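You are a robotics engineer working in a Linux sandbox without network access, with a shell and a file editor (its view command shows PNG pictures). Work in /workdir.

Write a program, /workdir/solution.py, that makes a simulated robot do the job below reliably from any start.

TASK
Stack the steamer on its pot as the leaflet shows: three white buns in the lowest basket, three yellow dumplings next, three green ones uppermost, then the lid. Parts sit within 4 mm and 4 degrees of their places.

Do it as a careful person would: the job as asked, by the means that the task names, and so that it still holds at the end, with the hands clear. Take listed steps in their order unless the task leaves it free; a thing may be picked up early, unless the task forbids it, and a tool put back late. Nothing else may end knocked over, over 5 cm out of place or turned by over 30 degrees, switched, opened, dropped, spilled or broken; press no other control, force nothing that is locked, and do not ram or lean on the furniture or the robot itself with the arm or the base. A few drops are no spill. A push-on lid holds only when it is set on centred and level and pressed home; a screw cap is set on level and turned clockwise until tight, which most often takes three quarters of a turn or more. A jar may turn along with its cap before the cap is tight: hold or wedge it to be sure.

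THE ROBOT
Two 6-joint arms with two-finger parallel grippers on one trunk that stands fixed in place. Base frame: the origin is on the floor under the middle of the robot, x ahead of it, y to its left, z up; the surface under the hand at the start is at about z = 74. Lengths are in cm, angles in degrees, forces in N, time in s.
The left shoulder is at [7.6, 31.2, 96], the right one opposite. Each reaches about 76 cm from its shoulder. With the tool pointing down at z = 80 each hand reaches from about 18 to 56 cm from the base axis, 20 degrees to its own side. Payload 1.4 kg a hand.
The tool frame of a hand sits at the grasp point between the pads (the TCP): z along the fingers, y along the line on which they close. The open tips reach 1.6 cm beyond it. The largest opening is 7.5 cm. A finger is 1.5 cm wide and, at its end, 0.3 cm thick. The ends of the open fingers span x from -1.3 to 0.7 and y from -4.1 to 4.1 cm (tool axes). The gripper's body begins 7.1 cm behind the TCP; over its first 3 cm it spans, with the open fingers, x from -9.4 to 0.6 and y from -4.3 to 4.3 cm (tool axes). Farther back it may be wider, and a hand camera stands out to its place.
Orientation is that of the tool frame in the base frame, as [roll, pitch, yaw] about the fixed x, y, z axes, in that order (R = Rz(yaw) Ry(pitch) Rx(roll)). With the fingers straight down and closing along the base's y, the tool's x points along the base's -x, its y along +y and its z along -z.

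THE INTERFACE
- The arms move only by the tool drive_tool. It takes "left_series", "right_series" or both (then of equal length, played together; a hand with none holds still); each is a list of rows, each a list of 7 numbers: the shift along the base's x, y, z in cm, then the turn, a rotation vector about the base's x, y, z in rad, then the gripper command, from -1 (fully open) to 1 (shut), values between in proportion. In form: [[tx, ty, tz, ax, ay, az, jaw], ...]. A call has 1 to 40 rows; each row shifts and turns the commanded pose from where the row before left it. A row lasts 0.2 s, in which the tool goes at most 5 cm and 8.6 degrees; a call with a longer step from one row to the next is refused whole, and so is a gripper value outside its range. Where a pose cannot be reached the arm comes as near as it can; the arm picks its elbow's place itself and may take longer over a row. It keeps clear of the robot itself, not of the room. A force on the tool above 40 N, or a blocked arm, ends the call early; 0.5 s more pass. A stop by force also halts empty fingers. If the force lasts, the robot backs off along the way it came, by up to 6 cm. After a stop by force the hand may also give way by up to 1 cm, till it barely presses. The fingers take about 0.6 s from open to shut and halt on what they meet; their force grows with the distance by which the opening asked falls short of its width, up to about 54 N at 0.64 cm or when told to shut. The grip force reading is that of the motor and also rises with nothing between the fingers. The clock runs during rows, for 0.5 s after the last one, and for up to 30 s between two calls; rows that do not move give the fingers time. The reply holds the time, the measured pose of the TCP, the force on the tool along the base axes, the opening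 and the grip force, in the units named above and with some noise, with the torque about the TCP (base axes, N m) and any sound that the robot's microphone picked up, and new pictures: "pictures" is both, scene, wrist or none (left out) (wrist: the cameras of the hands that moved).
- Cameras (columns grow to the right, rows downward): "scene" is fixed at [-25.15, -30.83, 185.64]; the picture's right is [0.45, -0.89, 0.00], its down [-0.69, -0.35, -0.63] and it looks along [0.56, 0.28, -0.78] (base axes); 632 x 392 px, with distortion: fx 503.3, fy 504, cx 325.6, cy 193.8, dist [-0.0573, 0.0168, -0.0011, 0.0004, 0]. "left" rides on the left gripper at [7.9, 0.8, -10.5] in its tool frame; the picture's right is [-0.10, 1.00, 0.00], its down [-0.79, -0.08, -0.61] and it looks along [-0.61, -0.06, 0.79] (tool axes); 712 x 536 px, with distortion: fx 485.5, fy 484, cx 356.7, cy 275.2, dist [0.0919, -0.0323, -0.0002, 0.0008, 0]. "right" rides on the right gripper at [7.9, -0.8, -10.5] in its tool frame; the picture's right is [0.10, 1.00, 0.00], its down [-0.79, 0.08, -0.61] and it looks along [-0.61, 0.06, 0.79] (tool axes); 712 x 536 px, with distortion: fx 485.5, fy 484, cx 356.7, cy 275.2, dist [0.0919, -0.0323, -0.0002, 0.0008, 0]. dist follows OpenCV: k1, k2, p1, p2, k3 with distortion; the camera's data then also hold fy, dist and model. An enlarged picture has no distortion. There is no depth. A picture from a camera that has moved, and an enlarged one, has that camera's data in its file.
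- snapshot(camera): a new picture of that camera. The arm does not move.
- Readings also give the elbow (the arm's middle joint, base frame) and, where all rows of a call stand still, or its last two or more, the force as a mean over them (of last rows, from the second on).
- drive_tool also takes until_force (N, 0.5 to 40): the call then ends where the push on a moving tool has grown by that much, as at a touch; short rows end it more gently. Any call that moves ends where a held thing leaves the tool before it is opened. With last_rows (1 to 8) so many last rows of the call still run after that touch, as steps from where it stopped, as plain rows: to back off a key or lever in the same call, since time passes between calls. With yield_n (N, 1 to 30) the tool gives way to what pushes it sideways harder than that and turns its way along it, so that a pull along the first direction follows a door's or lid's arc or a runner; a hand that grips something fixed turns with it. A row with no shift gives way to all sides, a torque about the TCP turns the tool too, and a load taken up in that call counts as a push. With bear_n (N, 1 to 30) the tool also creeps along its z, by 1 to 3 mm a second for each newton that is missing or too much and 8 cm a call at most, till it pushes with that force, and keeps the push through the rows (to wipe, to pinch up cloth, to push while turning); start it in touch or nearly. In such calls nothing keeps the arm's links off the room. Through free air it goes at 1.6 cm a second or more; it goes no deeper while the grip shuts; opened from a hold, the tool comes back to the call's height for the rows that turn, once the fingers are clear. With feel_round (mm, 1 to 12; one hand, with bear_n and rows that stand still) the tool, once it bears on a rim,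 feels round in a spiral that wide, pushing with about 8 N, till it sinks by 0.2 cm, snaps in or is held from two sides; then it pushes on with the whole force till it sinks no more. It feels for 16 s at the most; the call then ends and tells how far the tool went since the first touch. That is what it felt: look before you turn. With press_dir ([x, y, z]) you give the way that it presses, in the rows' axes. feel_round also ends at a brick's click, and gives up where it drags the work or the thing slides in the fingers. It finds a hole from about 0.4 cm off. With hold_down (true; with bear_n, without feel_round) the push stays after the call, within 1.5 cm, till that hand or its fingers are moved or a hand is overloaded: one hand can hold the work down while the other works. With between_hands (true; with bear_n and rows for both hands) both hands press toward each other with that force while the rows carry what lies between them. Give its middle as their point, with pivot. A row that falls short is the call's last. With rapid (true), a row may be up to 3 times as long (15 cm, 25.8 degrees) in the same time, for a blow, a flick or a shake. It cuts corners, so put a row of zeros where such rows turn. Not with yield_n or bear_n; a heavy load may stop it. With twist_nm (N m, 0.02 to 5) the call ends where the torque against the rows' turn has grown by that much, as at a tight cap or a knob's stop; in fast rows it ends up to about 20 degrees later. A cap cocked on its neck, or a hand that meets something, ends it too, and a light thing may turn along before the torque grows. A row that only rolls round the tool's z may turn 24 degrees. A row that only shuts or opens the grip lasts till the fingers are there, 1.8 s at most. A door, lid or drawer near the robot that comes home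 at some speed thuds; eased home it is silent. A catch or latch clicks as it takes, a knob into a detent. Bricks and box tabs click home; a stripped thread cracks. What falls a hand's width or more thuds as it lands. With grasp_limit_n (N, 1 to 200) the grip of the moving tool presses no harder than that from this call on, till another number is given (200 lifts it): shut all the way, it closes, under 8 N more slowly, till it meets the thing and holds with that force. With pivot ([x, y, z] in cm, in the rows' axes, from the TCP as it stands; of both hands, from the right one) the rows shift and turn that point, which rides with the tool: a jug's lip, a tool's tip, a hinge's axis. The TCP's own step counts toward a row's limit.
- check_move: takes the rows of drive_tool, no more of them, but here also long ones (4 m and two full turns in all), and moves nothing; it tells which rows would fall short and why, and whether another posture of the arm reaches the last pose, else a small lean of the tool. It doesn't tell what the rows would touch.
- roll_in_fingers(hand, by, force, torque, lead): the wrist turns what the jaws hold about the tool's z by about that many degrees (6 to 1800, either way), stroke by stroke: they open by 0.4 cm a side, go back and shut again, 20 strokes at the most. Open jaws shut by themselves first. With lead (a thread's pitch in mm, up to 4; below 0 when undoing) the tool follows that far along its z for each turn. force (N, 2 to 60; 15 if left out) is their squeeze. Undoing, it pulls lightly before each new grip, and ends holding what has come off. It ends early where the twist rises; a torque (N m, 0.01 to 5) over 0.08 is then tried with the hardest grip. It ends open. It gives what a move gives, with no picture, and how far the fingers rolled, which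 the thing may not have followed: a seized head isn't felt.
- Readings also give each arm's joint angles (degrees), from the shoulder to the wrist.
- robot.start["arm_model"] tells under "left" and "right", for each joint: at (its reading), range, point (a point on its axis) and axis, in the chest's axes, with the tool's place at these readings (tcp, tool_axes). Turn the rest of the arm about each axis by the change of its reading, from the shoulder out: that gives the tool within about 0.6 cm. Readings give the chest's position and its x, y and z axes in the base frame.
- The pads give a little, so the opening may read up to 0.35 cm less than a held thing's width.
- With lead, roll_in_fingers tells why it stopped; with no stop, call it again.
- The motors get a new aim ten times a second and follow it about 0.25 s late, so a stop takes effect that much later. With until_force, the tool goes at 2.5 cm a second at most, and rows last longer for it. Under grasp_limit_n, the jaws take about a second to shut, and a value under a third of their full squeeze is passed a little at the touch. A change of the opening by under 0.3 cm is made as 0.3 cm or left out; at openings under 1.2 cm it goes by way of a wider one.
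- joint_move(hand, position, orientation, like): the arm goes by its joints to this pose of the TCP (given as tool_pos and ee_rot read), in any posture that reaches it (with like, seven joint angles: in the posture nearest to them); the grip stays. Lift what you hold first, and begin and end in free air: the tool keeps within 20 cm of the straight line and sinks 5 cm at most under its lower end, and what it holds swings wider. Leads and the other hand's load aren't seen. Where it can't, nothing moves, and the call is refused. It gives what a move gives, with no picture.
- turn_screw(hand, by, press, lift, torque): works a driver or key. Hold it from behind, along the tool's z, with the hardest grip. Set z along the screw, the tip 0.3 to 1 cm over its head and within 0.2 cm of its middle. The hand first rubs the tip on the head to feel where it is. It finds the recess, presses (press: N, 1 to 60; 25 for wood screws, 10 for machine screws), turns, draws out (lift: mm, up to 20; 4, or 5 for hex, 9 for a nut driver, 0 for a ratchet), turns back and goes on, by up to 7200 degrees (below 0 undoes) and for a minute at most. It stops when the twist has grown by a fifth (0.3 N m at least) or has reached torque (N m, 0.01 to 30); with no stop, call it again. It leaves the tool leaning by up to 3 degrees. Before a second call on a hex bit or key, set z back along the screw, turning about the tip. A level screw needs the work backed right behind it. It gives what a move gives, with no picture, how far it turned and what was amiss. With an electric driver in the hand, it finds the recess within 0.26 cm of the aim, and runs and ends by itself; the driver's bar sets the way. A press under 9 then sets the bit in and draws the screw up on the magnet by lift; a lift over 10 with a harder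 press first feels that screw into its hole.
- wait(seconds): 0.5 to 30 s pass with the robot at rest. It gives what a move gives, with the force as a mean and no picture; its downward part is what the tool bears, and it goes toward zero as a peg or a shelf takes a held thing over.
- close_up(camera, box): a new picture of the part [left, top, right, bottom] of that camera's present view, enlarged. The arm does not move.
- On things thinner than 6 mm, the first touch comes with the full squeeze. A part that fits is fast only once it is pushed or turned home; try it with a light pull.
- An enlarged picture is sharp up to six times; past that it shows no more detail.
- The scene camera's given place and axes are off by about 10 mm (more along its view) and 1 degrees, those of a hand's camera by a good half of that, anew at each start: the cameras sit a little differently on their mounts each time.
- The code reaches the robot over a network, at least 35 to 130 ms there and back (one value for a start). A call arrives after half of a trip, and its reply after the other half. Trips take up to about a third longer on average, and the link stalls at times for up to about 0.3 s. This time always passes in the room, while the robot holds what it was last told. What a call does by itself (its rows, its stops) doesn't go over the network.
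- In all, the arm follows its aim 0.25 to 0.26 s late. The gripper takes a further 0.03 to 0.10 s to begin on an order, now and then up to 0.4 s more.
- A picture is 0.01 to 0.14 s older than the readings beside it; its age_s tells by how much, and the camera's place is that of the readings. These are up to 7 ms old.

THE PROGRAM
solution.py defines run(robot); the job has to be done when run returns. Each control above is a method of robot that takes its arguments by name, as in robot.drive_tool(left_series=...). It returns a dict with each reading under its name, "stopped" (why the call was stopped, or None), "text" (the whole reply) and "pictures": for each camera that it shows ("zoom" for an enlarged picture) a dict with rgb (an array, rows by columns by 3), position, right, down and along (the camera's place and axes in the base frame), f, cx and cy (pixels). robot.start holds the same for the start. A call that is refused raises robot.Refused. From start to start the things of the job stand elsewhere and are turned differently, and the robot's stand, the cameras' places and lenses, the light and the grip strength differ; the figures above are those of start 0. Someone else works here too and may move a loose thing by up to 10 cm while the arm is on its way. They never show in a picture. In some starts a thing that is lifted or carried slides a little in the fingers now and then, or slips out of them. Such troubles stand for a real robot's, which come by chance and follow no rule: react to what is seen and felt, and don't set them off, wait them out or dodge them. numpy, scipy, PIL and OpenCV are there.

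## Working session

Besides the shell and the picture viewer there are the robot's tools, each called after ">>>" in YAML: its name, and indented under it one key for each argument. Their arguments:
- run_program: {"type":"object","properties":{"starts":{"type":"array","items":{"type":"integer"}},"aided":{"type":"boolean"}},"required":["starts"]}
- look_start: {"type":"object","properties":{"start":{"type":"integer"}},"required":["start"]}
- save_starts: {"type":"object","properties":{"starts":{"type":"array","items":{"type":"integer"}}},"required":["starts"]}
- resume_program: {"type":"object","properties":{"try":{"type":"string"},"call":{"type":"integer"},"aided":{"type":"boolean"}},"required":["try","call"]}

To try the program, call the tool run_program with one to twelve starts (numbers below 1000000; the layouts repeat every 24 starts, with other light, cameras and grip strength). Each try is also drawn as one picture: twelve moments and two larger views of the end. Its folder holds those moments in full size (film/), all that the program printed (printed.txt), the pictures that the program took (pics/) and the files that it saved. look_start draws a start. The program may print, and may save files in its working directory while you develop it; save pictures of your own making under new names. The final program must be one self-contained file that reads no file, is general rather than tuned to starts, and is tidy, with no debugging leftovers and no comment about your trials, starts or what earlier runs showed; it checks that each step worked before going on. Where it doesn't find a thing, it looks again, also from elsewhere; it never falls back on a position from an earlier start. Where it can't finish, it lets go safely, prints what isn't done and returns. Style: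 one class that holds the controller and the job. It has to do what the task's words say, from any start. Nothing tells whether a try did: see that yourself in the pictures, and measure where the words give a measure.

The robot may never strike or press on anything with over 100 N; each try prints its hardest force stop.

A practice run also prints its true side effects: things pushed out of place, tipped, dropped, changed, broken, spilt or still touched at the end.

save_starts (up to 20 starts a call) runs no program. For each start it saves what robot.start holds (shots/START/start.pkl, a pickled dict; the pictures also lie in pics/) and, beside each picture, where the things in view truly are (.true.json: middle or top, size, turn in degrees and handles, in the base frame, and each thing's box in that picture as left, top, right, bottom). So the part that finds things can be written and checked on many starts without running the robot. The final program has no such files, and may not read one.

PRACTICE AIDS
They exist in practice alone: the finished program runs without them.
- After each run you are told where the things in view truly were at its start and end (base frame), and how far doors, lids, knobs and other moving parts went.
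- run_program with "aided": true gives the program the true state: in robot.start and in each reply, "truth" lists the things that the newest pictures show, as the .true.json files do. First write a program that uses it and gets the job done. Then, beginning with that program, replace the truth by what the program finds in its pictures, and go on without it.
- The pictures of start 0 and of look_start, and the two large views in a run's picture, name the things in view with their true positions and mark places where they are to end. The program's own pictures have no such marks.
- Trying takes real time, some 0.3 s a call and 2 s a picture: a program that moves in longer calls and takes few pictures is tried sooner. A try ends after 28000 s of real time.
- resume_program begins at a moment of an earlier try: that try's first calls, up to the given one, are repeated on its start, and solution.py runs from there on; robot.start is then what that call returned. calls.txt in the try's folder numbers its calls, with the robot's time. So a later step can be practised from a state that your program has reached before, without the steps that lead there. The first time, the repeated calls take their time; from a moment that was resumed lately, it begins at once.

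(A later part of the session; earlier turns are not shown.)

```bash
cd /workdir; cat src/f_job.py
```

```text
    # ------------------------------------------------------------ surveying
    def survey(self):
        """Look over the table from both sides, learn the arms' errors and find all parts."""
        views = []
        for hand in HANDS:
            self.drive(hand, [inverse(hand, tool_pose(*PARKED[hand]))[0]], 4.0)
        for hand in HANDS:
            for pose in SURVEY[hand]:
                self.drive(hand, [inverse(hand, tool_pose(*pose))[0]], 4.0)
                views.append(self.look(hand))
            self.drive(hand, [inverse(hand, tool_pose(*PARKED[hand]))[0]], 4.0)
        self.take_stock(views)
        self.take_pot(views if self.of_kind("pot") else self.seek("pot"))
        self.recover()
        self.find_board()
        self.homes = [(thing.kind, self.place(thing)) for thing in self.things if thing.kind != "pot"]

    def take_stock(self, views):
        now = self.posture
        for hand in HANDS:
            self.learn_fingertips([view for view in views if view.hand == hand])
        self.rough_in(views)
        self.covariance *= 3
        for hand in HANDS:
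            self.learn_fingertips([view for view in views if view.hand == hand])
        for view in views:
            self.enter(view)
        for kind, count in PARTS.items():
            self.discover(kind, views, count)
        for view in views:
            self.study(view)
        self.assume(now)

    def take_pot(self, views):
        """Make the pot that these views show the base of the stack. The leaflet stands behind it."""
        self.base.thing, now = self.of_kind("pot")[0], self.posture
        self.handles = self.read_handles(views, self.base.thing)
        if self.leaflet is None:
            self.leaflet = frame(self.place(self.base.thing), self.handles * UP) @ frame((0, -LEAFLET_BEHIND, 0))
        before = apply(inv(self.leaflet), [self.place(self.base.thing)])[0, 1]
        self.leaflet = self.leaflet @ frame((0, min(before - SHAPES["pot"].radius, 0), 0))
        self.assume(now)

    def of_kind(self, kind):
        return [thing for thing in self.things if thing.kind == kind]

    def lose(self, thing):
        """Strike off a thing that is not where it was thought to be."""
        self.last_places[thing.kind] = self.place(thing)
        self.things.remove(thing)
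        for slot in (self.base, *self.slots):
            if slot.thing is thing:
                slot.thing = None

    def seek(self, kind):
        """Look for a missing part: round the place where it was, then all over the table. Returns the views."""
        targets = [(np.array([x, y, TABLE]), np.inf) for x, y in SEARCH_PLACES]
        if kind in self.last_places:
            place = self.last_places.pop(kind)
            below = [self.place(t)[2] for t in self.things if norm((self.place(t) - place)[:2]) < WALL]
            targets[:0] = [(np.array([*place[:2], max(below, default=TABLE) + 2]), 16)] * 3
        views = []
        for target, reach in targets:
            last = views[-1].hand if views else None
            hand = min(HANDS, key=lambda name: norm(target - shoulder(name)) + 15 * (name == last))
            try:
                self.travel(hand, self.viewpoint(hand, target, 60, unlike=[view.pose[:3, 3] for view in views]))
            except Setback as setback:
                print(setback)
                continue
            views.append(self.look(hand))
            now = self.posture
            found = len(views) > 1 and self.discover(kind, views, PARTS[kind] - len(self.of_kind(kind)), target, reach)
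            for view in views if found else ():
                self.study(view)
            self.assume(now)
            if found:
                return views
        raise Setback(f"a {kind} is not to be found")

    # ------------------------------------------------------------ the leaflet
    def lay_out(self):
        """The leaflet's steps, each a list of slots to fill."""
        def slot(kind, below, offset=(0, 0, 0)):
            lift = 5.8 if kind in LAYERS else FOOT + 3.0
            self.slots.append(Record(kind=kind, below=below, offset=offset, lift=lift, thing=None, tries=0))
            return self.slots[-1]

        steps, below = [], self.base
        for kind in LAYERS:
            below = slot("basket", below)
            steps += [[below], [slot(kind, below, RING * level(angle)) for angle in (-90, 30, 150)]]
        return steps + [[slot("lid", below)]]

    def slot_places(self, slot):
        """Where a slot's part belongs, as told by the part below it and as told by the pot."""
        below = slot.below.thing
        middle = self.place(below) + (FLOOR if slot.kind in LAYERS else SHAPES[below.kind].height - FOOT) * UP
        turn = wrap(self.slat_bearing(below) - self.handles, 180) if below.kind == "basket" else 0
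        bases = frame([middle, (*self.place(self.base.thing)[:2], middle[2])], np.outer(self.handles + np.r_[turn, 0], UP))
        return apply(bases, [slot.offset])[:, 0]

    def slot_pose(self, slot):
        """The pose to aim at: between the two places, as far as the play of a seat allows."""
        near, far = self.slot_places(slot)
        play = np.inf if slot.kind in LAYERS else 0.12
        return frame(near + unit(far - near) * min(0.5 * norm(far - near), play), self.handles * UP)

    def misfit(self, slot):
        """How far a slot's part is off: sideways, in height, in tilt and in the turn of its slats."""
        pose = self.pose(slot.thing)
        off = pose[:3, 3] - self.slot_places(slot)
        turn = wrap(self.slat_bearing(slot.thing) - self.handles, 180) if slot.kind == "basket" else 0
        return np.array([norm(off[:, :2], axis=1).max(), abs(off[0, 2]), np.degrees(norm(pose[:2, 2])), abs(turn)])

    def is_right(self, slot):
        """Whether a placed part is to stay. The limits widen with each new try."""
        limits = np.array(SOFT_LIMITS if slot.kind in LAYERS else LIMITS)
        return (self.misfit(slot) < limits * (0.9 + 0.1 * slot.tries)).all()

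    def seat(self, slot):
        """Learn from a basket's being seated: it is level, at a known height over the part below."""
        def seating(state):
            return (inv(self.pose(slot.below.thing, state)) @ self.pose(slot.thing, state))[..., 2, [0, 1, 3]]

        if slot.kind == "basket":
            height = SHAPES[slot.below.kind].height - FOOT
            self.correct(seating, np.array([0, 0, height]), np.diag([0.003, 0.003, 0.02]) ** 2)

    # ------------------------------------------------------------ picking and placing
    def lift_for(self, thing):
        """How far above its grip the hand must be to clear a thing, and the basket that it may lie in."""
        within = any(norm((self.place(thing) - self.place(basket))[:2]) < WALL for basket in self.of_kind("basket"))
        return 5.8 if within and thing.kind in LAYERS else LIFT

    def confirm(self, hand, thing):
        """Look whether a thing and its loose neighbours are still where they were."""
        self.look(hand)
        for other in self.things:
            loose = other is thing or not (self.is_placed(other) or self.riders(other))
            if loose and other.misses and norm(self.place(other) - self.place(thing)) < 15:
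                self.lose(other)
                raise Setback(f"a {other.kind} is no longer where it was")

    def inspect(self, thing, hands):
        """Measure how a thing lies in the hand, where it may have slid."""
        self.loosen(thing, CARRIED)
        seen = [thing in self.look(hand).seen for hand in hands]
        if thing.misses and not any(seen):
            raise Setback(f"the {thing.kind} is not seen in the {thing.hand} hand")

    def pick(self, thing, plan):
        hand, lift, hold = plan.hand, self.lift_for(thing), HOLDS[thing.kind]

        def goal(height):
            return self.over(hand, self.pose(thing) @ plan.grip, height)

        self.open(hand, plan.opening)
        self.travel(hand, self.reach(hand, goal(lift)))
        thing.misses = 0
        self.confirm(hand, thing)
        self.settle(hand, goal(lift), ROUGH, tries=3)
        self.arms[hand].retreat = lift
        self.slide(hand, goal(0.9))
        self.confirm(hand, thing)
        self.settle(hand, goal(0), GRASPING, hovering=True)
        self.settle(hand, goal(0), GRASPING)
        if norm(step(self.tool(hand), goal(0))[:3]) > 0.6:
            raise Setback(f"the {hand} hand does not get to the {thing.kind}")
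        width = self.close(hand, thing.kind)
        print("closed", thing.kind, width, step(self.tool(hand), goal(0)).round(2))  # DEV
        if not hold.widths[0] < width < hold.widths[1]:
            self.open(hand, plan.opening)
            self.loosen(thing, NUDGED)
            raise Setback(f"the fingers missed the {thing.kind}")
        self.take_up(thing, plan)
        if thing.kind in LAYERS:
            self.look(hand)
        held = self.own_pose(thing)
        self.withdraw(hand)
        if self.posture[hand].opening < width - 0.25:
            self.inspect(thing, (hand,))
            if norm(step(held, self.own_pose(thing))[:3]) > 1:
                raise Setback(f"the {thing.kind} hangs too loosely in the {hand} hand")

    def take_up(self, thing, plan):
        """Hand a thing over to the fingers, which have drawn it to their middle."""
        arm = self.arms[plan.hand]
        for slot in self.slots:
            if slot.thing is thing:
                slot.thing = None
        held = inv(self.tool(plan.hand)) @ self.pose(thing) @ plan.tipping
        held[1, 3] -= (held @ inv(plan.tipping) @ plan.grip)[1, 3]
        self.reset(thing, held, SLID if thing.kind == "basket" else (0.08, 0.05, 0.08, 2, 2), plan.hand)
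        thing.slats_doubt += 4 ** 2
        arm.load = thing
        if thing.kind in LAYERS:
            depth = np.r_[0.06 * (inv(held) @ self.mount(plan.hand))[:3, 3], 0, 0, 0]
            self.forget(arm.errors["illusion"], np.diag(ARM_ERRORS["illusion"][1]) ** 2 + np.outer(depth, depth))

    def put(self, thing, slot, post):
        """Carry the held thing to its slot and let go there, while the other hand watches from its post."""
        hand, observer = thing.hand, OTHER[thing.hand]

        def goal(height):
            return self.over(hand, self.slot_pose(slot) @ setting @ inv(self.own_pose(thing)), height)

        def settle(height, tolerance, **options):
            return self.settle(hand, goal(height), tolerance, self.own_pose(thing)[:3, 3], **options)

        def lower():
            for _ in range(3):
                sunk = self.sunk(hand, goal(0), self.own_pose(thing)[:3, 3])
                if sunk[1] > self.posture[hand].joints[1] + 0.3:
                    self.drive(hand, [sunk], 0.3)

        def inspect(*hands):
            self.inspect(thing, hands)
            if slot.below.thing.misses and not self.riders(slot.below.thing):
                self.look(observer)
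            if slot.below.thing.misses > 1:
                raise Setback(f"the {slot.below.kind} is no longer where it was")

        setting = self.plan_setting(thing, slot)
        for _ in range(3):
            self.travel(hand, self.reach(hand, goal(slot.lift + 0.5)))
            self.watch(observer, post)
            inspect(hand, observer)
            setting = self.plan_setting(thing, slot)
            if norm(step(self.tool(hand), goal(slot.lift))) < 10:
                break
        settle(slot.lift, ROUGH)
        self.arms[hand].retreat = slot.lift
        if thing.kind in LAYERS:
            self.slide(hand, goal(1.0))
            settle(0, AIMING, hovering=True)
            lower()
            settle(0, SETTING, tries=3)
        else:
            for _ in range(4):
                self.slide(hand, goal(FOOT + 0.8))
                inspect(observer)
                setting = self.plan_setting(thing, slot)
                settle(0, SEATING, hovering=True)
                lower()
                self.inspect(thing, (observer,))
                error = step(self.slot_pose(slot), self.pose(thing))
                turn = wrap(self.slat_bearing(thing) - self.handles, 180) if thing.kind == "basket" else 0
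                print("seated?", error.round(2), round(turn, 1))  # DEV
                if error[2] < 0.45 and norm(error[:2]) < 0.2 and abs(turn) < 1.5:
                    break
        self.release(hand, self.slot_pose(slot)[2, 3], slot)

    def release(self, hand, height, slot=None):
        """Let go of what a hand holds, which then rests at a height, and draw the hand away."""
        thing = self.arms[hand].load
        self.hand_over(thing, height, slot)
        joints = self.solve(hand, np.array([self.tool(hand), *self.way_out(hand)]))[0]
        openings = HOLDS[thing.kind].loose + np.array([0.8, 0.4, 0])
        gaps = np.array([self.clearance(hand, joints, opening, thing).min() for opening in openings])
        self.open(hand, openings[np.argmax(gaps > min(gaps[-1] - 0.03, 0.45))])
        print("   release", self.robot.n, gaps.round(2), self.posture[hand].opening)  # DEV
        self.withdraw(hand)

    def hand_over(self, thing, height, slot):
        self.leave(thing, height, (0.15, 0.15, 0.03, 0.5, 0.5) if thing.kind in LAYERS else (0.2, 0.2, 0.25, 2, 2))
        thing.slats_doubt += 2 ** 2
        if slot:
            slot.thing = thing
            slot.tries += 1
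            self.loosen(slot.below.thing, (0.04, 0.04, 0, 0, 0))

    def way_out(self, hand):
        """Poses by which empty fingers leave a thing: back along their length, then up."""
        back = self.tool(hand) @ frame((0, 0, -1.5))
        return self.over(hand, back, 1.2), self.over(hand, back, self.arms[hand].retreat)

    def withdraw(self, hand):
        """Take the hand up out of what it is in."""
        arm = self.arms[hand]
        if arm.retreat:
            poses = [self.over(hand, self.tool(hand), arm.retreat)] if arm.load else self.way_out(hand)
            arm.retreat = 0
            self.slide(hand, *poses)

    def watch(self, hand, post):
        """Bring a hand's camera to a post, with the fingers out of its view."""
        if abs(self.posture[hand].joints - post).max() > 5:
            self.travel(hand, post)
        if self.arms[hand].jaw > -1:
            self.open(hand, FULL_OPENING)

    def put_aside(self, hand):
        """Set what a hand holds down on a free place where such a part has stood."""
        thing = self.arms[hand].load
        homes = [place for kind, place in self.homes if (kind in LAYERS) == (thing.kind in LAYERS) and all(
            norm((self.place(other) - place)[:2]) > 0.97 * (SHAPES[other.kind].radius + SHAPES[thing.kind].radius)
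            for other in self.things if other is not thing)]
        places = frame(np.reshape(homes, (-1, 1, 3)), np.outer(np.arange(0, 360, 10), UP)).reshape(-1, 4, 4)
        poses = frame(0.25 * UP) @ places @ inv(self.own_pose(thing))
        merits = self.rate(hand, poses, HOLDS[thing.kind].loose, LIFT)
        merits -= 0.02 * norm(places[:, :3, 3] - self.place(thing), axis=1)
        if not np.isfinite(merits).any():
            raise Setback(f"there is no place to set the {thing.kind} down")
        best = merits.argmax()
        self.travel(hand, self.reach(hand, self.over(hand, poses[best], LIFT)))
        self.arms[hand].retreat = LIFT
        self.slide(hand, self.over(hand, poses[best], 0.8))
        self.settle(hand, poses[best], SETTING)
        self.release(hand, places[best, 2, 3])
        self.loosen(thing, NUDGED)

    # ------------------------------------------------------------ the job
    def choose(self, slot):
        """The part for a slot, and the plan for it. One that has strayed into the basket comes first."""
        free = [slot.thing] if slot.thing else [t for t in self.of_kind(slot.kind) if not self.is_placed(t)]
        strays = [thing for thing in free if norm((self.place(thing) - self.place(self.base.thing))[:2]) < WALL]
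        options = []
        for thing in sorted(strays or free, key=lambda t: -self.place(t)[1]):
            plan = self.plan(thing, slot)
            options.append((plan.merit, thing, plan))
            print("plan", thing.kind, self.place(thing).round(1), plan.hand, round(plan.merit, 2), round(plan.opening, 1),  # DEV
                  "tilt", np.degrees(np.arccos(-plan.end[2, 2])).round(), "incline", np.degrees(np.arcsin(plan.end[2, 1])).round(), "lean", norm(step(np.eye(4), plan.tipping)[3:]).round(),  # DEV
                  "heads", bearing((self.pose(thing) @ plan.grip)[:3, 2]).round(), bearing(plan.end[:3, 2]).round())  # DEV
            if plan.merit > 0.8:
                break
        merit, thing, plan = max(options, key=lambda option: option[0])
        if not np.isfinite(merit):
            raise Setback(f"no hold was found for a {slot.kind}")
        return thing, plan

    def fill(self, slot):
        self.recover()
        thing, plan = self.choose(slot)
        hand, observer = plan.hand, OTHER[plan.hand]
        busy = [self.solve(hand, self.over(hand, plan.end, height))[0] for height in (0, slot.lift + 0.5)]
        target = self.place(slot.below.thing) + 7 * UP
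        post = self.viewpoint(observer, target, 22 if slot.kind in LAYERS else 50, busy)
        self.watch(observer, post)
        self.pick(thing, plan)
        self.put(thing, slot, post)

    def review(self, slots):
        """Look at the parts of a step with both cameras, until each has been seen twice."""
        things = [slot.thing for slot in slots]
        target = np.mean([self.place(thing) for thing in things], 0) + 3 * UP
        hands = sorted(HANDS, key=lambda hand: norm(self.tool(hand)[:3, 3] - target))
        views = []
        for hand in hands * 2:
            with suppress(Setback):
                steepness = 70 if slots[0].kind in LAYERS else 55
                self.watch(hand, self.viewpoint(hand, target, steepness, unlike=[view.pose[:3, 3] for view in views]))
                views.append(self.look(hand))
                for thing in things:
                    if thing.misses and not any(thing in view.seen for view in views):
                        self.loosen(thing, SLID)
                        self.study(views[-1])
            sightings = [sum(thing in view.seen for view in views) for thing in things]
            if min(sightings) >= 2:
                break
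        for slot in slots: print("reviewed", slot.kind, self.misfit(slot).round(2), sightings)  # DEV
        for thing, count in zip(things, sightings):
            if not count:
                if thing.misses:
                    self.lose(thing)
                raise Setback(f"the {thing.kind} is not seen at its place")

    def free_hands(self):
        for hand in HANDS:
            self.withdraw(hand)
            if self.arms[hand].load:
                self.put_aside(hand)

    def recover(self):
        """Get ready for a pick: the hands are free, and all parts are known."""
        self.free_hands()
        for thing in list(self.things):
            if thing.misses > 1 and not self.is_placed(thing) and not self.riders(thing):
                self.lose(thing)
        for kind, count in PARTS.items():
            while len(self.of_kind(kind)) < count:
                views = self.seek(kind)
                if kind == "pot":
                    self.take_pot(views)

    def complete(self, slots):
        """Do one step of the leaflet, and mend it until it is right."""
        for _ in range(8 + 2 * len(slots)):
            try:
                for slot in slots:
                    if not slot.thing:
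                        self.fill(slot)
                self.free_hands()
                self.review(slots)
                wrong = [slot for slot in slots if not self.is_right(slot)]
                if not wrong:
                    self.seat(slots[0])
                    return
                for slot in wrong:
                    self.fill(slot)
            except Setback as setback:
                print(setback)
        raise Setback(f"the step with the {slots[0].kind} did not succeed")

    def run(self):
        steps = self.lay_out()
        try:
            self.survey()
            for slots in steps:
                self.complete(slots)
        except (Setback, self.robot.Refused) as trouble:
            print("Stopped:", trouble)
        try:
            self.free_hands()
            for hand in HANDS:
                self.travel(hand, inverse(hand, tool_pose(*PARKED[hand]))[0])
        except (Setback, self.robot.Refused) as trouble:
            print("The hands are not parked:", trouble)
        undone = [slot.kind for slot in self.slots if not slot.thing or (self.misfit(slot) > TASK_LIMITS).any()]
        print("Not in place: " + ", ".join(undone) if undone else "The steamer is stacked.")


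def run(robot):
    Steamer(robot).run()
```

```bash
cd /workdir; cat src/b_est.py
```

```text
class Steamer:
    """The controller and the job."""

    def __init__(self, robot):
        self.robot = robot
        self.random = np.random.default_rng(0)
        self.things, self.slots, self.homes, self.last_places = [], [], [], {}
        self.board = self.leaflet = self.handles = None
        self.base = Record(kind="pot", thing=None)
        self.state = np.concatenate([usual for _ in HANDS for usual, _ in ARM_ERRORS.values()]).astype(float)
        self.covariance = np.diag(np.concatenate([spread for _ in HANDS for _, spread in ARM_ERRORS.values()]) ** 2)
        self.arms, self.posture = {}, {}
        for i, hand in enumerate(HANDS):
            joints = self.read_joints(robot.start, hand)
            first = 6 * len(ARM_ERRORS) * i
            self.arms[hand] = Record(
                aim=joints.copy(), jaw=-1.0, extra_lag=np.zeros((2, 6)), load=None, retreat=0,
                mount=inv(self.read_pose(robot.start, hand)) @ self.read_camera(robot.start["pictures"][hand]),
                errors={name: slice(first + 6 * k, first + 6 * k + 6) for k, name in enumerate(ARM_ERRORS)})
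            self.posture[hand] = Record(joints=joints, slack=np.zeros(6), opening=FULL_OPENING)

    # ------------------------------------------------------------ readings
    @staticmethod
    def read_pose(reply, hand):
        turn = Rotation.from_euler("xyz", reply[hand + "_ee_rot"], degrees=True).as_rotvec(degrees=True)
        return frame(reply[hand + "_tool_pos"], turn)

    @staticmethod
    def read_camera(picture):
        axes = np.array([picture["right"], picture["down"], picture["along"]], float).T
        return frame(picture["position"], Rotation.from_matrix(axes).as_rotvec(degrees=True))

    def read_joints(self, reply, hand):
        """The joint readings, sharpened by the tool's place, which is read more finely."""
        joints = np.array(reply[hand + "_joint angles"], float)[[0, 1, 3, 4, 5, 6]] - (0, 0, 0, 0, 90, 0)
        if hand == "left":
            joints *= (-1, 1, 1, 1, -1, -1)
        pose = forward(hand, joints)
        slopes = step(pose, forward(hand, joints + 0.01 * np.eye(6)))[:, :3] / 0.01
        miss = reply[hand + "_tool_pos"] - pose[:3, 3]
        return joints + slopes @ np.linalg.solve(slopes.T @ slopes + 0.02 * np.eye(3), miss)

    # ------------------------------------------------------------ the estimate
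    def assume(self, posture):
        """Take the arms to be in this posture; the part of their error that is local fades."""
        for hand in HANDS:
            keep = np.exp(-norm(posture[hand].joints - self.posture[hand].joints) / 20)
            wobble = self.arms[hand].errors["wobble"]
            self.state[wobble] *= keep
            self.covariance[wobble] *= keep
            self.covariance[:, wobble] *= keep
            self.covariance[wobble, wobble] += (1 - keep ** 2) * np.diag(ARM_ERRORS["wobble"][1]) ** 2
        self.posture = dict(posture)

    def tool(self, hand, state=None, joints=None):
        """Where the tool truly is at the present joint readings, or would be at others."""
        state = self.state if state is None else state
        joints = self.posture[hand].joints if joints is None else joints
        error = {name: state[..., part] for name, part in self.arms[hand].errors.items()}
        true = (joints + error["zero"] + error["play"] * self.posture[hand].slack
                + error["sag"] * weight_torques(hand, joints))
        stand = frame(shoulder(hand)) @ nudge(error["stand"]) @ frame(-shoulder(hand))
        return stand @ forward(hand, true) @ frame((0, 0, -12)) @ nudge(error["wobble"]) @ frame((0, 0, 12))

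    def mount(self, hand, state=None):
        state = self.state if state is None else state
        return self.arms[hand].mount @ nudge(state[..., self.arms[hand].errors["mount"]])

    def camera(self, hand, state=None):
        return self.tool(hand, state) @ self.mount(hand, state)

    def own_pose(self, thing, state=None):
        """A thing's pose in the frame of the hand that holds it, else in the room."""
        five = (self.state if state is None else state)[..., thing.part]
        return thing.origin @ frame(five[..., :3], five[..., [3, 4, 4]] * (1, 1, 0))

    def pose(self, thing, state=None):
        pose = self.own_pose(thing, state)
        return self.tool(thing.hand, state) @ pose if thing.hand else pose

    def place(self, thing):
        return self.pose(thing)[:3, 3]

    def add(self, kind, place, spread=STANDING):
        size = len(self.state)
        self.state, self.covariance = np.pad(self.state, (0, 5)), np.pad(self.covariance, (0, 5))
        thing = Record(part=slice(size, size + 5), kind=kind, hand=None, misses=0, slats=0.0, slats_doubt=np.inf)
        self.things.append(thing)
        self.reset(thing, frame(place), spread)
        return thing

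    def reset(self, thing, pose, spread, hand=None):
        """Forget where a thing was, and expect it near this pose in the room or in a hand."""
        thing.origin, thing.hand = pose, hand
        self.forget(thing.part, np.diag(spread) ** 2)

    def forget(self, part, covariance):
        self.state[part] = self.covariance[part] = self.covariance[:, part] = 0
        self.covariance[part, part] = covariance

    def loosen(self, thing, spread):
        """Allow that a thing has moved, and with it what is stacked on it."""
        motion = np.zeros((len(self.state), 5))
        motion[thing.part] = np.diag(spread)
        for rider in self.riders(thing):
            motion[rider.part][:3] = (inv(rider.origin) @ thing.origin)[:3, :3] @ motion[thing.part][:3]
        self.covariance = self.covariance + motion @ motion.T

    def riders(self, thing):
        """The placed parts that rest on a thing, directly or not."""
        direct = [slot.thing for slot in self.slots if slot.thing and slot.below.thing is thing]
        return direct + [rider for part in direct for rider in self.riders(part)]

    def is_placed(self, thing):
        return any(slot.thing is thing for slot in self.slots)

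    def uncovered(self):
        """All things but those under a placed basket or lid."""
        covered = [slot.below for slot in self.slots if slot.thing and slot.kind not in LAYERS]
        covered += [slot for slot in self.slots if slot.kind in LAYERS and slot.below in covered]
        return [thing for thing in self.things if thing not in [slot.thing for slot in covered]]

    def leave(self, thing, height, spread):
        """Hand a held thing over to the room, level at a height. Its place keeps its tie to the arm's errors."""
        pose = self.pose(thing)
        origin = frame((*pose[:2, 3], height), bearing(pose[:3, 0]) * UP)
        change = np.eye(len(self.state))
        change[thing.part] = 0
        change[thing.part][:2] = self.slopes(lambda state: (inv(origin) @ self.pose(thing, state))[..., :2, 3])[1]
        self.covariance = change @ self.covariance @ change.T
        self.state[thing.part] = 0
        thing.origin, thing.hand = origin, None
        self.loosen(thing, spread)

    def slopes(self, function):
        values = function(self.state + np.vstack([0 * self.state, 0.01 * np.eye(len(self.state))]))
        return values[0], (values[1:] - values[0]).T / 0.01

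    def correct(self, predict, measured, noise):
        """An iterated Kalman update with a measurement of predict(state)."""
        before = self.state
        for _ in range(3):
            expected, slopes = self.slopes(predict)
            gain = np.linalg.solve(slopes @ self.covariance @ slopes.T + noise, slopes @ self.covariance).T
            self.state = before + gain @ (measured - expected + slopes @ (self.state - before))
        self.covariance = self.covariance - gain @ slopes @ self.covariance
        self.covariance = (self.covariance + self.covariance.T) / 2

    # ------------------------------------------------------------ seeing
    def develop(self, hand, picture):
        rgb = np.asarray(picture["rgb"])
        soft = cv2.GaussianBlur(np.sqrt(rgb.astype(np.float32)), (0, 0), 0.8)
        fine, coarse, grain = edge_maps(soft)
        return Record(hand=hand, posture=dict(self.posture), soft=soft, fine=fine, coarse=coarse, grain=grain,
                      tints=tint_maps(rgb), distortion=picture["dist"], seen=[],
                      focal=np.array([picture["f"], picture["fy"]]), centre=np.array([picture["cx"], picture["cy"]]))

    def enter(self, view):
        """Go to the moment of a view, and mark the pixels that the robot itself does not cover."""
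        self.assume(view.posture)
        view.pose = self.camera(view.hand)
        view.clear = np.zeros(view.soft.shape[:2], np.uint8)
        view.clear[6:-60, 6:-6] = 1
        for hand in HANDS:
            into_view = inv(view.pose) @ self.tool(hand)
            for side in (-1, 1):
                points = apply(into_view, finger(side, self.posture[hand].opening))
                if points[:, 2].min() > 2:
                    hull = cv2.convexHull(project(view, points).astype(np.int32))
                    cv2.fillConvexPoly(view.clear, hull, 0)
                    cv2.polylines(view.clear, [hull], True, 0, 8)
        centres, radii = self.bulk(OTHER[view.hand], self.posture[OTHER[view.hand]].joints)
        centres = apply(inv(view.pose), centres)
        for centre, pixel, radius in zip(centres, project(view, centres), radii):
            if centre[2] > 4 and abs(pixel).max() < 2000:
                cv2.circle(view.clear, pixel.astype(int).tolist(), int(radius * view.focal[0] / centre[2]), 0, -1)

    def unhidden(self, view, points, skip=None):
        """Which of these points in the room no known thing hides."""
        shown = np.ones(len(points), bool)
        for thing in self.things:
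            if thing is not skip:
                local = apply(inv(self.pose(thing)), np.vstack([points, view.pose[:3, 3]]))
                shown &= ~blocks(thing.kind, local[:-1], local[-1])
        return shown

    def visible(self, view, kind, pose, skip=None):
        """The part of an outline that no other part hides or borders on, for a pose in the camera's frame."""
        eye = inv(pose)[:3, 3]
        points, tangents = outline(kind, eye)
        nearest = 4 if skip and skip.hand else 9
        in_room = apply(view.pose @ pose, points)
        keep = self.unhidden(view, in_room, skip) & (apply(pose, points)[:, 2] > nearest)
        if kind not in LAYERS:
            keep &= ~blocks(kind, points, eye)
            for other in self.things:
                if other is not skip and other.kind not in LAYERS:
                    keep &= distance(other.kind, apply(inv(self.pose(other)), in_room)) > 0.7
        return points[keep], tangents[keep]

    def hunt(self, view, pose, spread, points, tangents):
        """The change of pose, within its spread, that lays an outline best on the picture's edges."""
        best, factor = np.zeros(6), np.linalg.cholesky(spread)
        trials = self.random.normal(size=(40, 6)) @ factor.T
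        blur = np.median(project(view, apply(pose @ nudge(trials), points)).std(0).max(1))
        count, width = int(np.clip(25 * blur ** 2, 200, 5000)), 1.5
        while blur * width > 1.5:
            trials = best + width * self.random.normal(size=(count, 6)) @ factor.T
            trials[count // 2] = best
            maps = view.coarse if blur * width > 6 else view.fine
            total, shown = edge_score(view, maps, pose @ nudge(trials), points, tangents)
            oddness = (np.linalg.solve(factor, trials.T) ** 2).sum(0)
            best = trials[np.argmax(total / np.maximum(shown, 0.7 * shown[count // 2] + 1) - 0.003 * oddness)]
            count, width = 400, 0.55 * width
        return best

    def match(self, view, thing, least_support=0.55, most_oddness=40):
        """Fit a thing's outline to a view and learn from it. True if found, None if out of sight."""
        def apparent(state):
            illusion = pinched * state[..., self.arms[view.hand].errors["illusion"]]
            return inv(self.camera(view.hand, state)) @ self.pose(thing, state) @ nudge(illusion)

        def relative(state):
            return step(np.eye(4), inv(pose) @ apparent(state))

        soft = thing.kind in LAYERS
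        pinched = soft and thing.hand == view.hand
        view.pose = self.camera(view.hand)
        pose = apparent(self.state)
        points, tangents = self.visible(view, thing.kind, pose, thing)
        needed = 14 if pinched else 8 if soft and thing.hand else 18 if soft else 40
        if lookup(view.clear, project(view, apply(pose, points))).sum() < needed or pose[2, 3] > 60:
            return None
        error = np.diag(SOFT_OUTLINE_ERROR if soft else OUTLINE_ERROR) ** 2
        size_error = inv(pose)[:3, 3] * (0.008 if pinched else 0.02 if soft else 0.002)
        error[:3, :3] += np.outer(size_error, size_error)
        slopes = self.slopes(relative)[1]
        spread = slopes @ self.covariance @ slopes.T + error
        spread[5], spread[:, 5], spread[5, 5] = 0, 0, 1e-4
        change = self.hunt(view, pose, spread, points, tangents)
        scale = max(1.0, 25 / pose[2, 3]) * (1.5 if soft else 1)
        for reach in (3.5, 2.5, 2, 2):
            points, tangents = self.visible(view, thing.kind, pose @ nudge(change), thing)
            pixels, normals = edge_pixels(view, pose @ nudge(change), points, tangents)
            keep = lookup(view.clear, pixels) > 0
            if keep.sum() < 0.7 * needed:
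                return None
            points, pixels, normals = points[keep], pixels[keep], normals[keep]
            offsets, found = trace(view, pixels, normals, reach * scale)
            moved = project(view, apply(pose @ nudge(change + 0.01 * np.eye(6)), points))
            rows, more = ((moved - pixels) * normals).sum(2).T / 0.01, np.zeros(6)
            for _ in range(4):
                misfit = offsets - rows @ more
                weights = found / (1 + (misfit / (0.3 * reach * scale)) ** 2) / (0.7 * scale) ** 2
                certainty = rows.T @ (rows * weights[:, None]) + 1e-4 * np.eye(6)
                pull = rows.T @ (weights * offsets)
                more = np.linalg.solve(certainty + inv(spread), pull - inv(spread) @ change)
            change = change + more
        support = np.mean(found & (abs(misfit) < 1.2 * scale))
        oddness = change @ inv(spread) @ change
        view.log = getattr(view, "log", []) + [(thing, support, oddness, len(points), pixels, found)]  # DEV
        if support < least_support or oddness > most_oddness:
            return False
        self.correct(relative, change - more + np.linalg.solve(certainty, pull), inv(certainty) + error)
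        return True

    def study(self, view):
        """Match all known things to a view, the best known first. One that does not fit may have moved a little."""
        self.enter(view)
        view.seen = []
        doubt = np.diag(self.covariance)
        for thing in sorted(self.uncovered(), key=lambda t: (bool(t.hand), t.kind in LAYERS, doubt[t.part][:3].sum())):
            found = self.match(view, thing, most_oddness=20)
            if found is False:
                before = self.covariance
                self.loosen(thing, SLID if thing.hand else SHIFTED if self.is_placed(thing) else NUDGED)
                if not view.seen:
                    wobble = self.arms[view.hand].errors["wobble"]
                    self.covariance[wobble, wobble] += np.diag(ARM_ERRORS["wobble"][1]) ** 2 * 9
                found = self.match(view, thing, least_support=0.7, most_oddness=20)
                if not found:
                    self.covariance = before
                    thing.misses += 1
            if found:
                thing.misses = 0
                view.seen.append(thing)
        for thing in view.seen:
            if thing.kind == "basket" and not self.riders(thing):
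                self.read_slats(view, thing)
        return view

    def learn_fingertips(self, views):
        """The fingertips stay dark in all views of a camera; they tell how it sits on the hand."""
        view = views[0]
        mean = np.mean([v.soft.mean(2) for v in views], 0)
        opening = view.posture[view.hand].opening
        for side in (-1, 1):
            tip = np.array([FINGERTIP]) * (1, side, 1) + (0, side * opening / 2, 0)
            column, row = project(view, apply(inv(self.mount(view.hand)), tip))[0].astype(int)
            top, left = max(row - 80, 0), max(column - 80, 0)
            window = mean[top:row + 120, left:column + 80]
            dark = window < (np.percentile(window, 8) + np.percentile(window[:60], 50)) / 2
            labels = cv2.connectedComponents(dark.astype(np.uint8))[1]
            rows, columns = np.nonzero(labels == np.bincount(labels[-1], labels[-1] > 0).argmax())
            if rows.min() > 0:
                pixel = (left + columns[rows < rows.min() + 3].mean(), top + rows.min())
                self.correct(lambda state: project(view, apply(inv(self.mount(view.hand, state)), tip))[..., 0, :],
                             np.array(pixel), 2.0 ** 2 * np.eye(2))

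    def coloured_spots(self, view):
        """The green dumplings and the pink tops of the yellow ones: (kind, height, pixel, place)."""
        spots = []
        for kind, height, radius in (("green", 1.5, 1.85), ("shumai", 2.8, 1.2)):
            mask = cv2.morphologyEx(view.tints[SHAPES[kind].tint].astype(np.uint8), cv2.MORPH_CLOSE, np.ones((5, 5)))
            _, _, boxes, centres = cv2.connectedComponentsWithStats(mask)
            for (left, top, width, tall, area), pixel in zip(boxes[1:], centres[1:]):
                ray = view.pose[:3, :3] @ np.r_[(pixel - view.centre) / view.focal, 1]
                depth = (BOARD_TOP + height - view.pose[2, 3]) / min(ray[2], -0.1)
                size = max(width, tall) * depth / view.focal[0] / 2
                whole = min(left, top) > 0 and view.clear[top:top + tall, left:left + width].mean() > 0.97
                if whole and area > 0.6 * width * tall and 0.7 < size / radius < 1.4 and depth < 55:
                    spots.append((kind, height, pixel, view.pose[:3, 3] + depth * ray - (0, 0, height)))
        return spots

    def rough_in(self, views):
        """Bring the arms' errors down to millimetres, with the coloured dumplings as landmarks."""
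        for view in views:
            self.enter(view)
            spots = self.coloured_spots(view)
            pairs = [(i, thing, self.place(thing) - spot[3]) for i, spot in enumerate(spots)
                     for thing in self.things if thing.kind == spot[0]]
            shifts = np.array([shift for _, _, shift in pairs]).reshape(-1, 3)
            known = {}
            if len(pairs) and norm(shifts, axis=1).min() < 10:
                agree = norm(shifts[:, None] - shifts, axis=2) < 2.5
                best = np.argmax(agree.sum(1) - norm(shifts, axis=1) / 5 - 9 * (norm(shifts, axis=1) > 10))
                known = {i: thing for (i, thing, _), same in zip(pairs, agree[best]) if same}
            for i in sorted(range(len(spots)), key=lambda i: i not in known):
                kind, height, pixel, place = spots[i]
                thing = known.get(i) or self.add(kind, place, (10, 10, 0.1, 0.1, 0.1))
                self.correct(lambda state: project(view, apply(
                    inv(self.camera(view.hand, state)) @ self.pose(thing, state), [(0, 0, height)]))[..., 0, :],
                    pixel, 2.5 ** 2 * np.eye(2))
        self.things = []

    def bulk(self, hand, joints):
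        """Balls (centres, radii) that cover an arm's links, gripper body and camera."""
        lens = self.mount(hand)[:3]
        balls = [(-0.6, y, -8.5, 1.6) for y in (-4.5, -1.5, 1.5, 4.5)]
        balls += [(x, y, -8.5, 2.0) for x in (-4, -8) for y in (-4, 0, 4)]
        balls += [(-4.4, 0, z, 3.4) for z in (-11.5, -14.5, -17.5)]
        balls += [(*(lens[:, 3] - behind * lens[:, 2]), radius) for behind, radius in ((0.6, 1.2), (2.3, 1.8))]
        balls += [(x, 0, -12.3, 0.9) for x in (0.5, 2.5, 4.5, 6.5)]
        balls = np.array(balls)
        frames = links(hand, joints + self.state[self.arms[hand].errors["zero"]])
        centres = [apply(self.tool(hand, joints=joints), balls[:, :3]),
                   apply(frames[1], [(0, 0, z) for z in (14, 20, UPPER_ARM)]),
                   apply(frames[2], [(-6, 0, z) for z in (0, 6, 12, 18, 24.5)]),
                   apply(frames[3], [(0, 0, 4), (-3.5, 0, 7.4), (-7, 0, 7.4)])]
        return np.concatenate(centres, -2), np.r_[balls[:, 3], [4.0] * 11]
```

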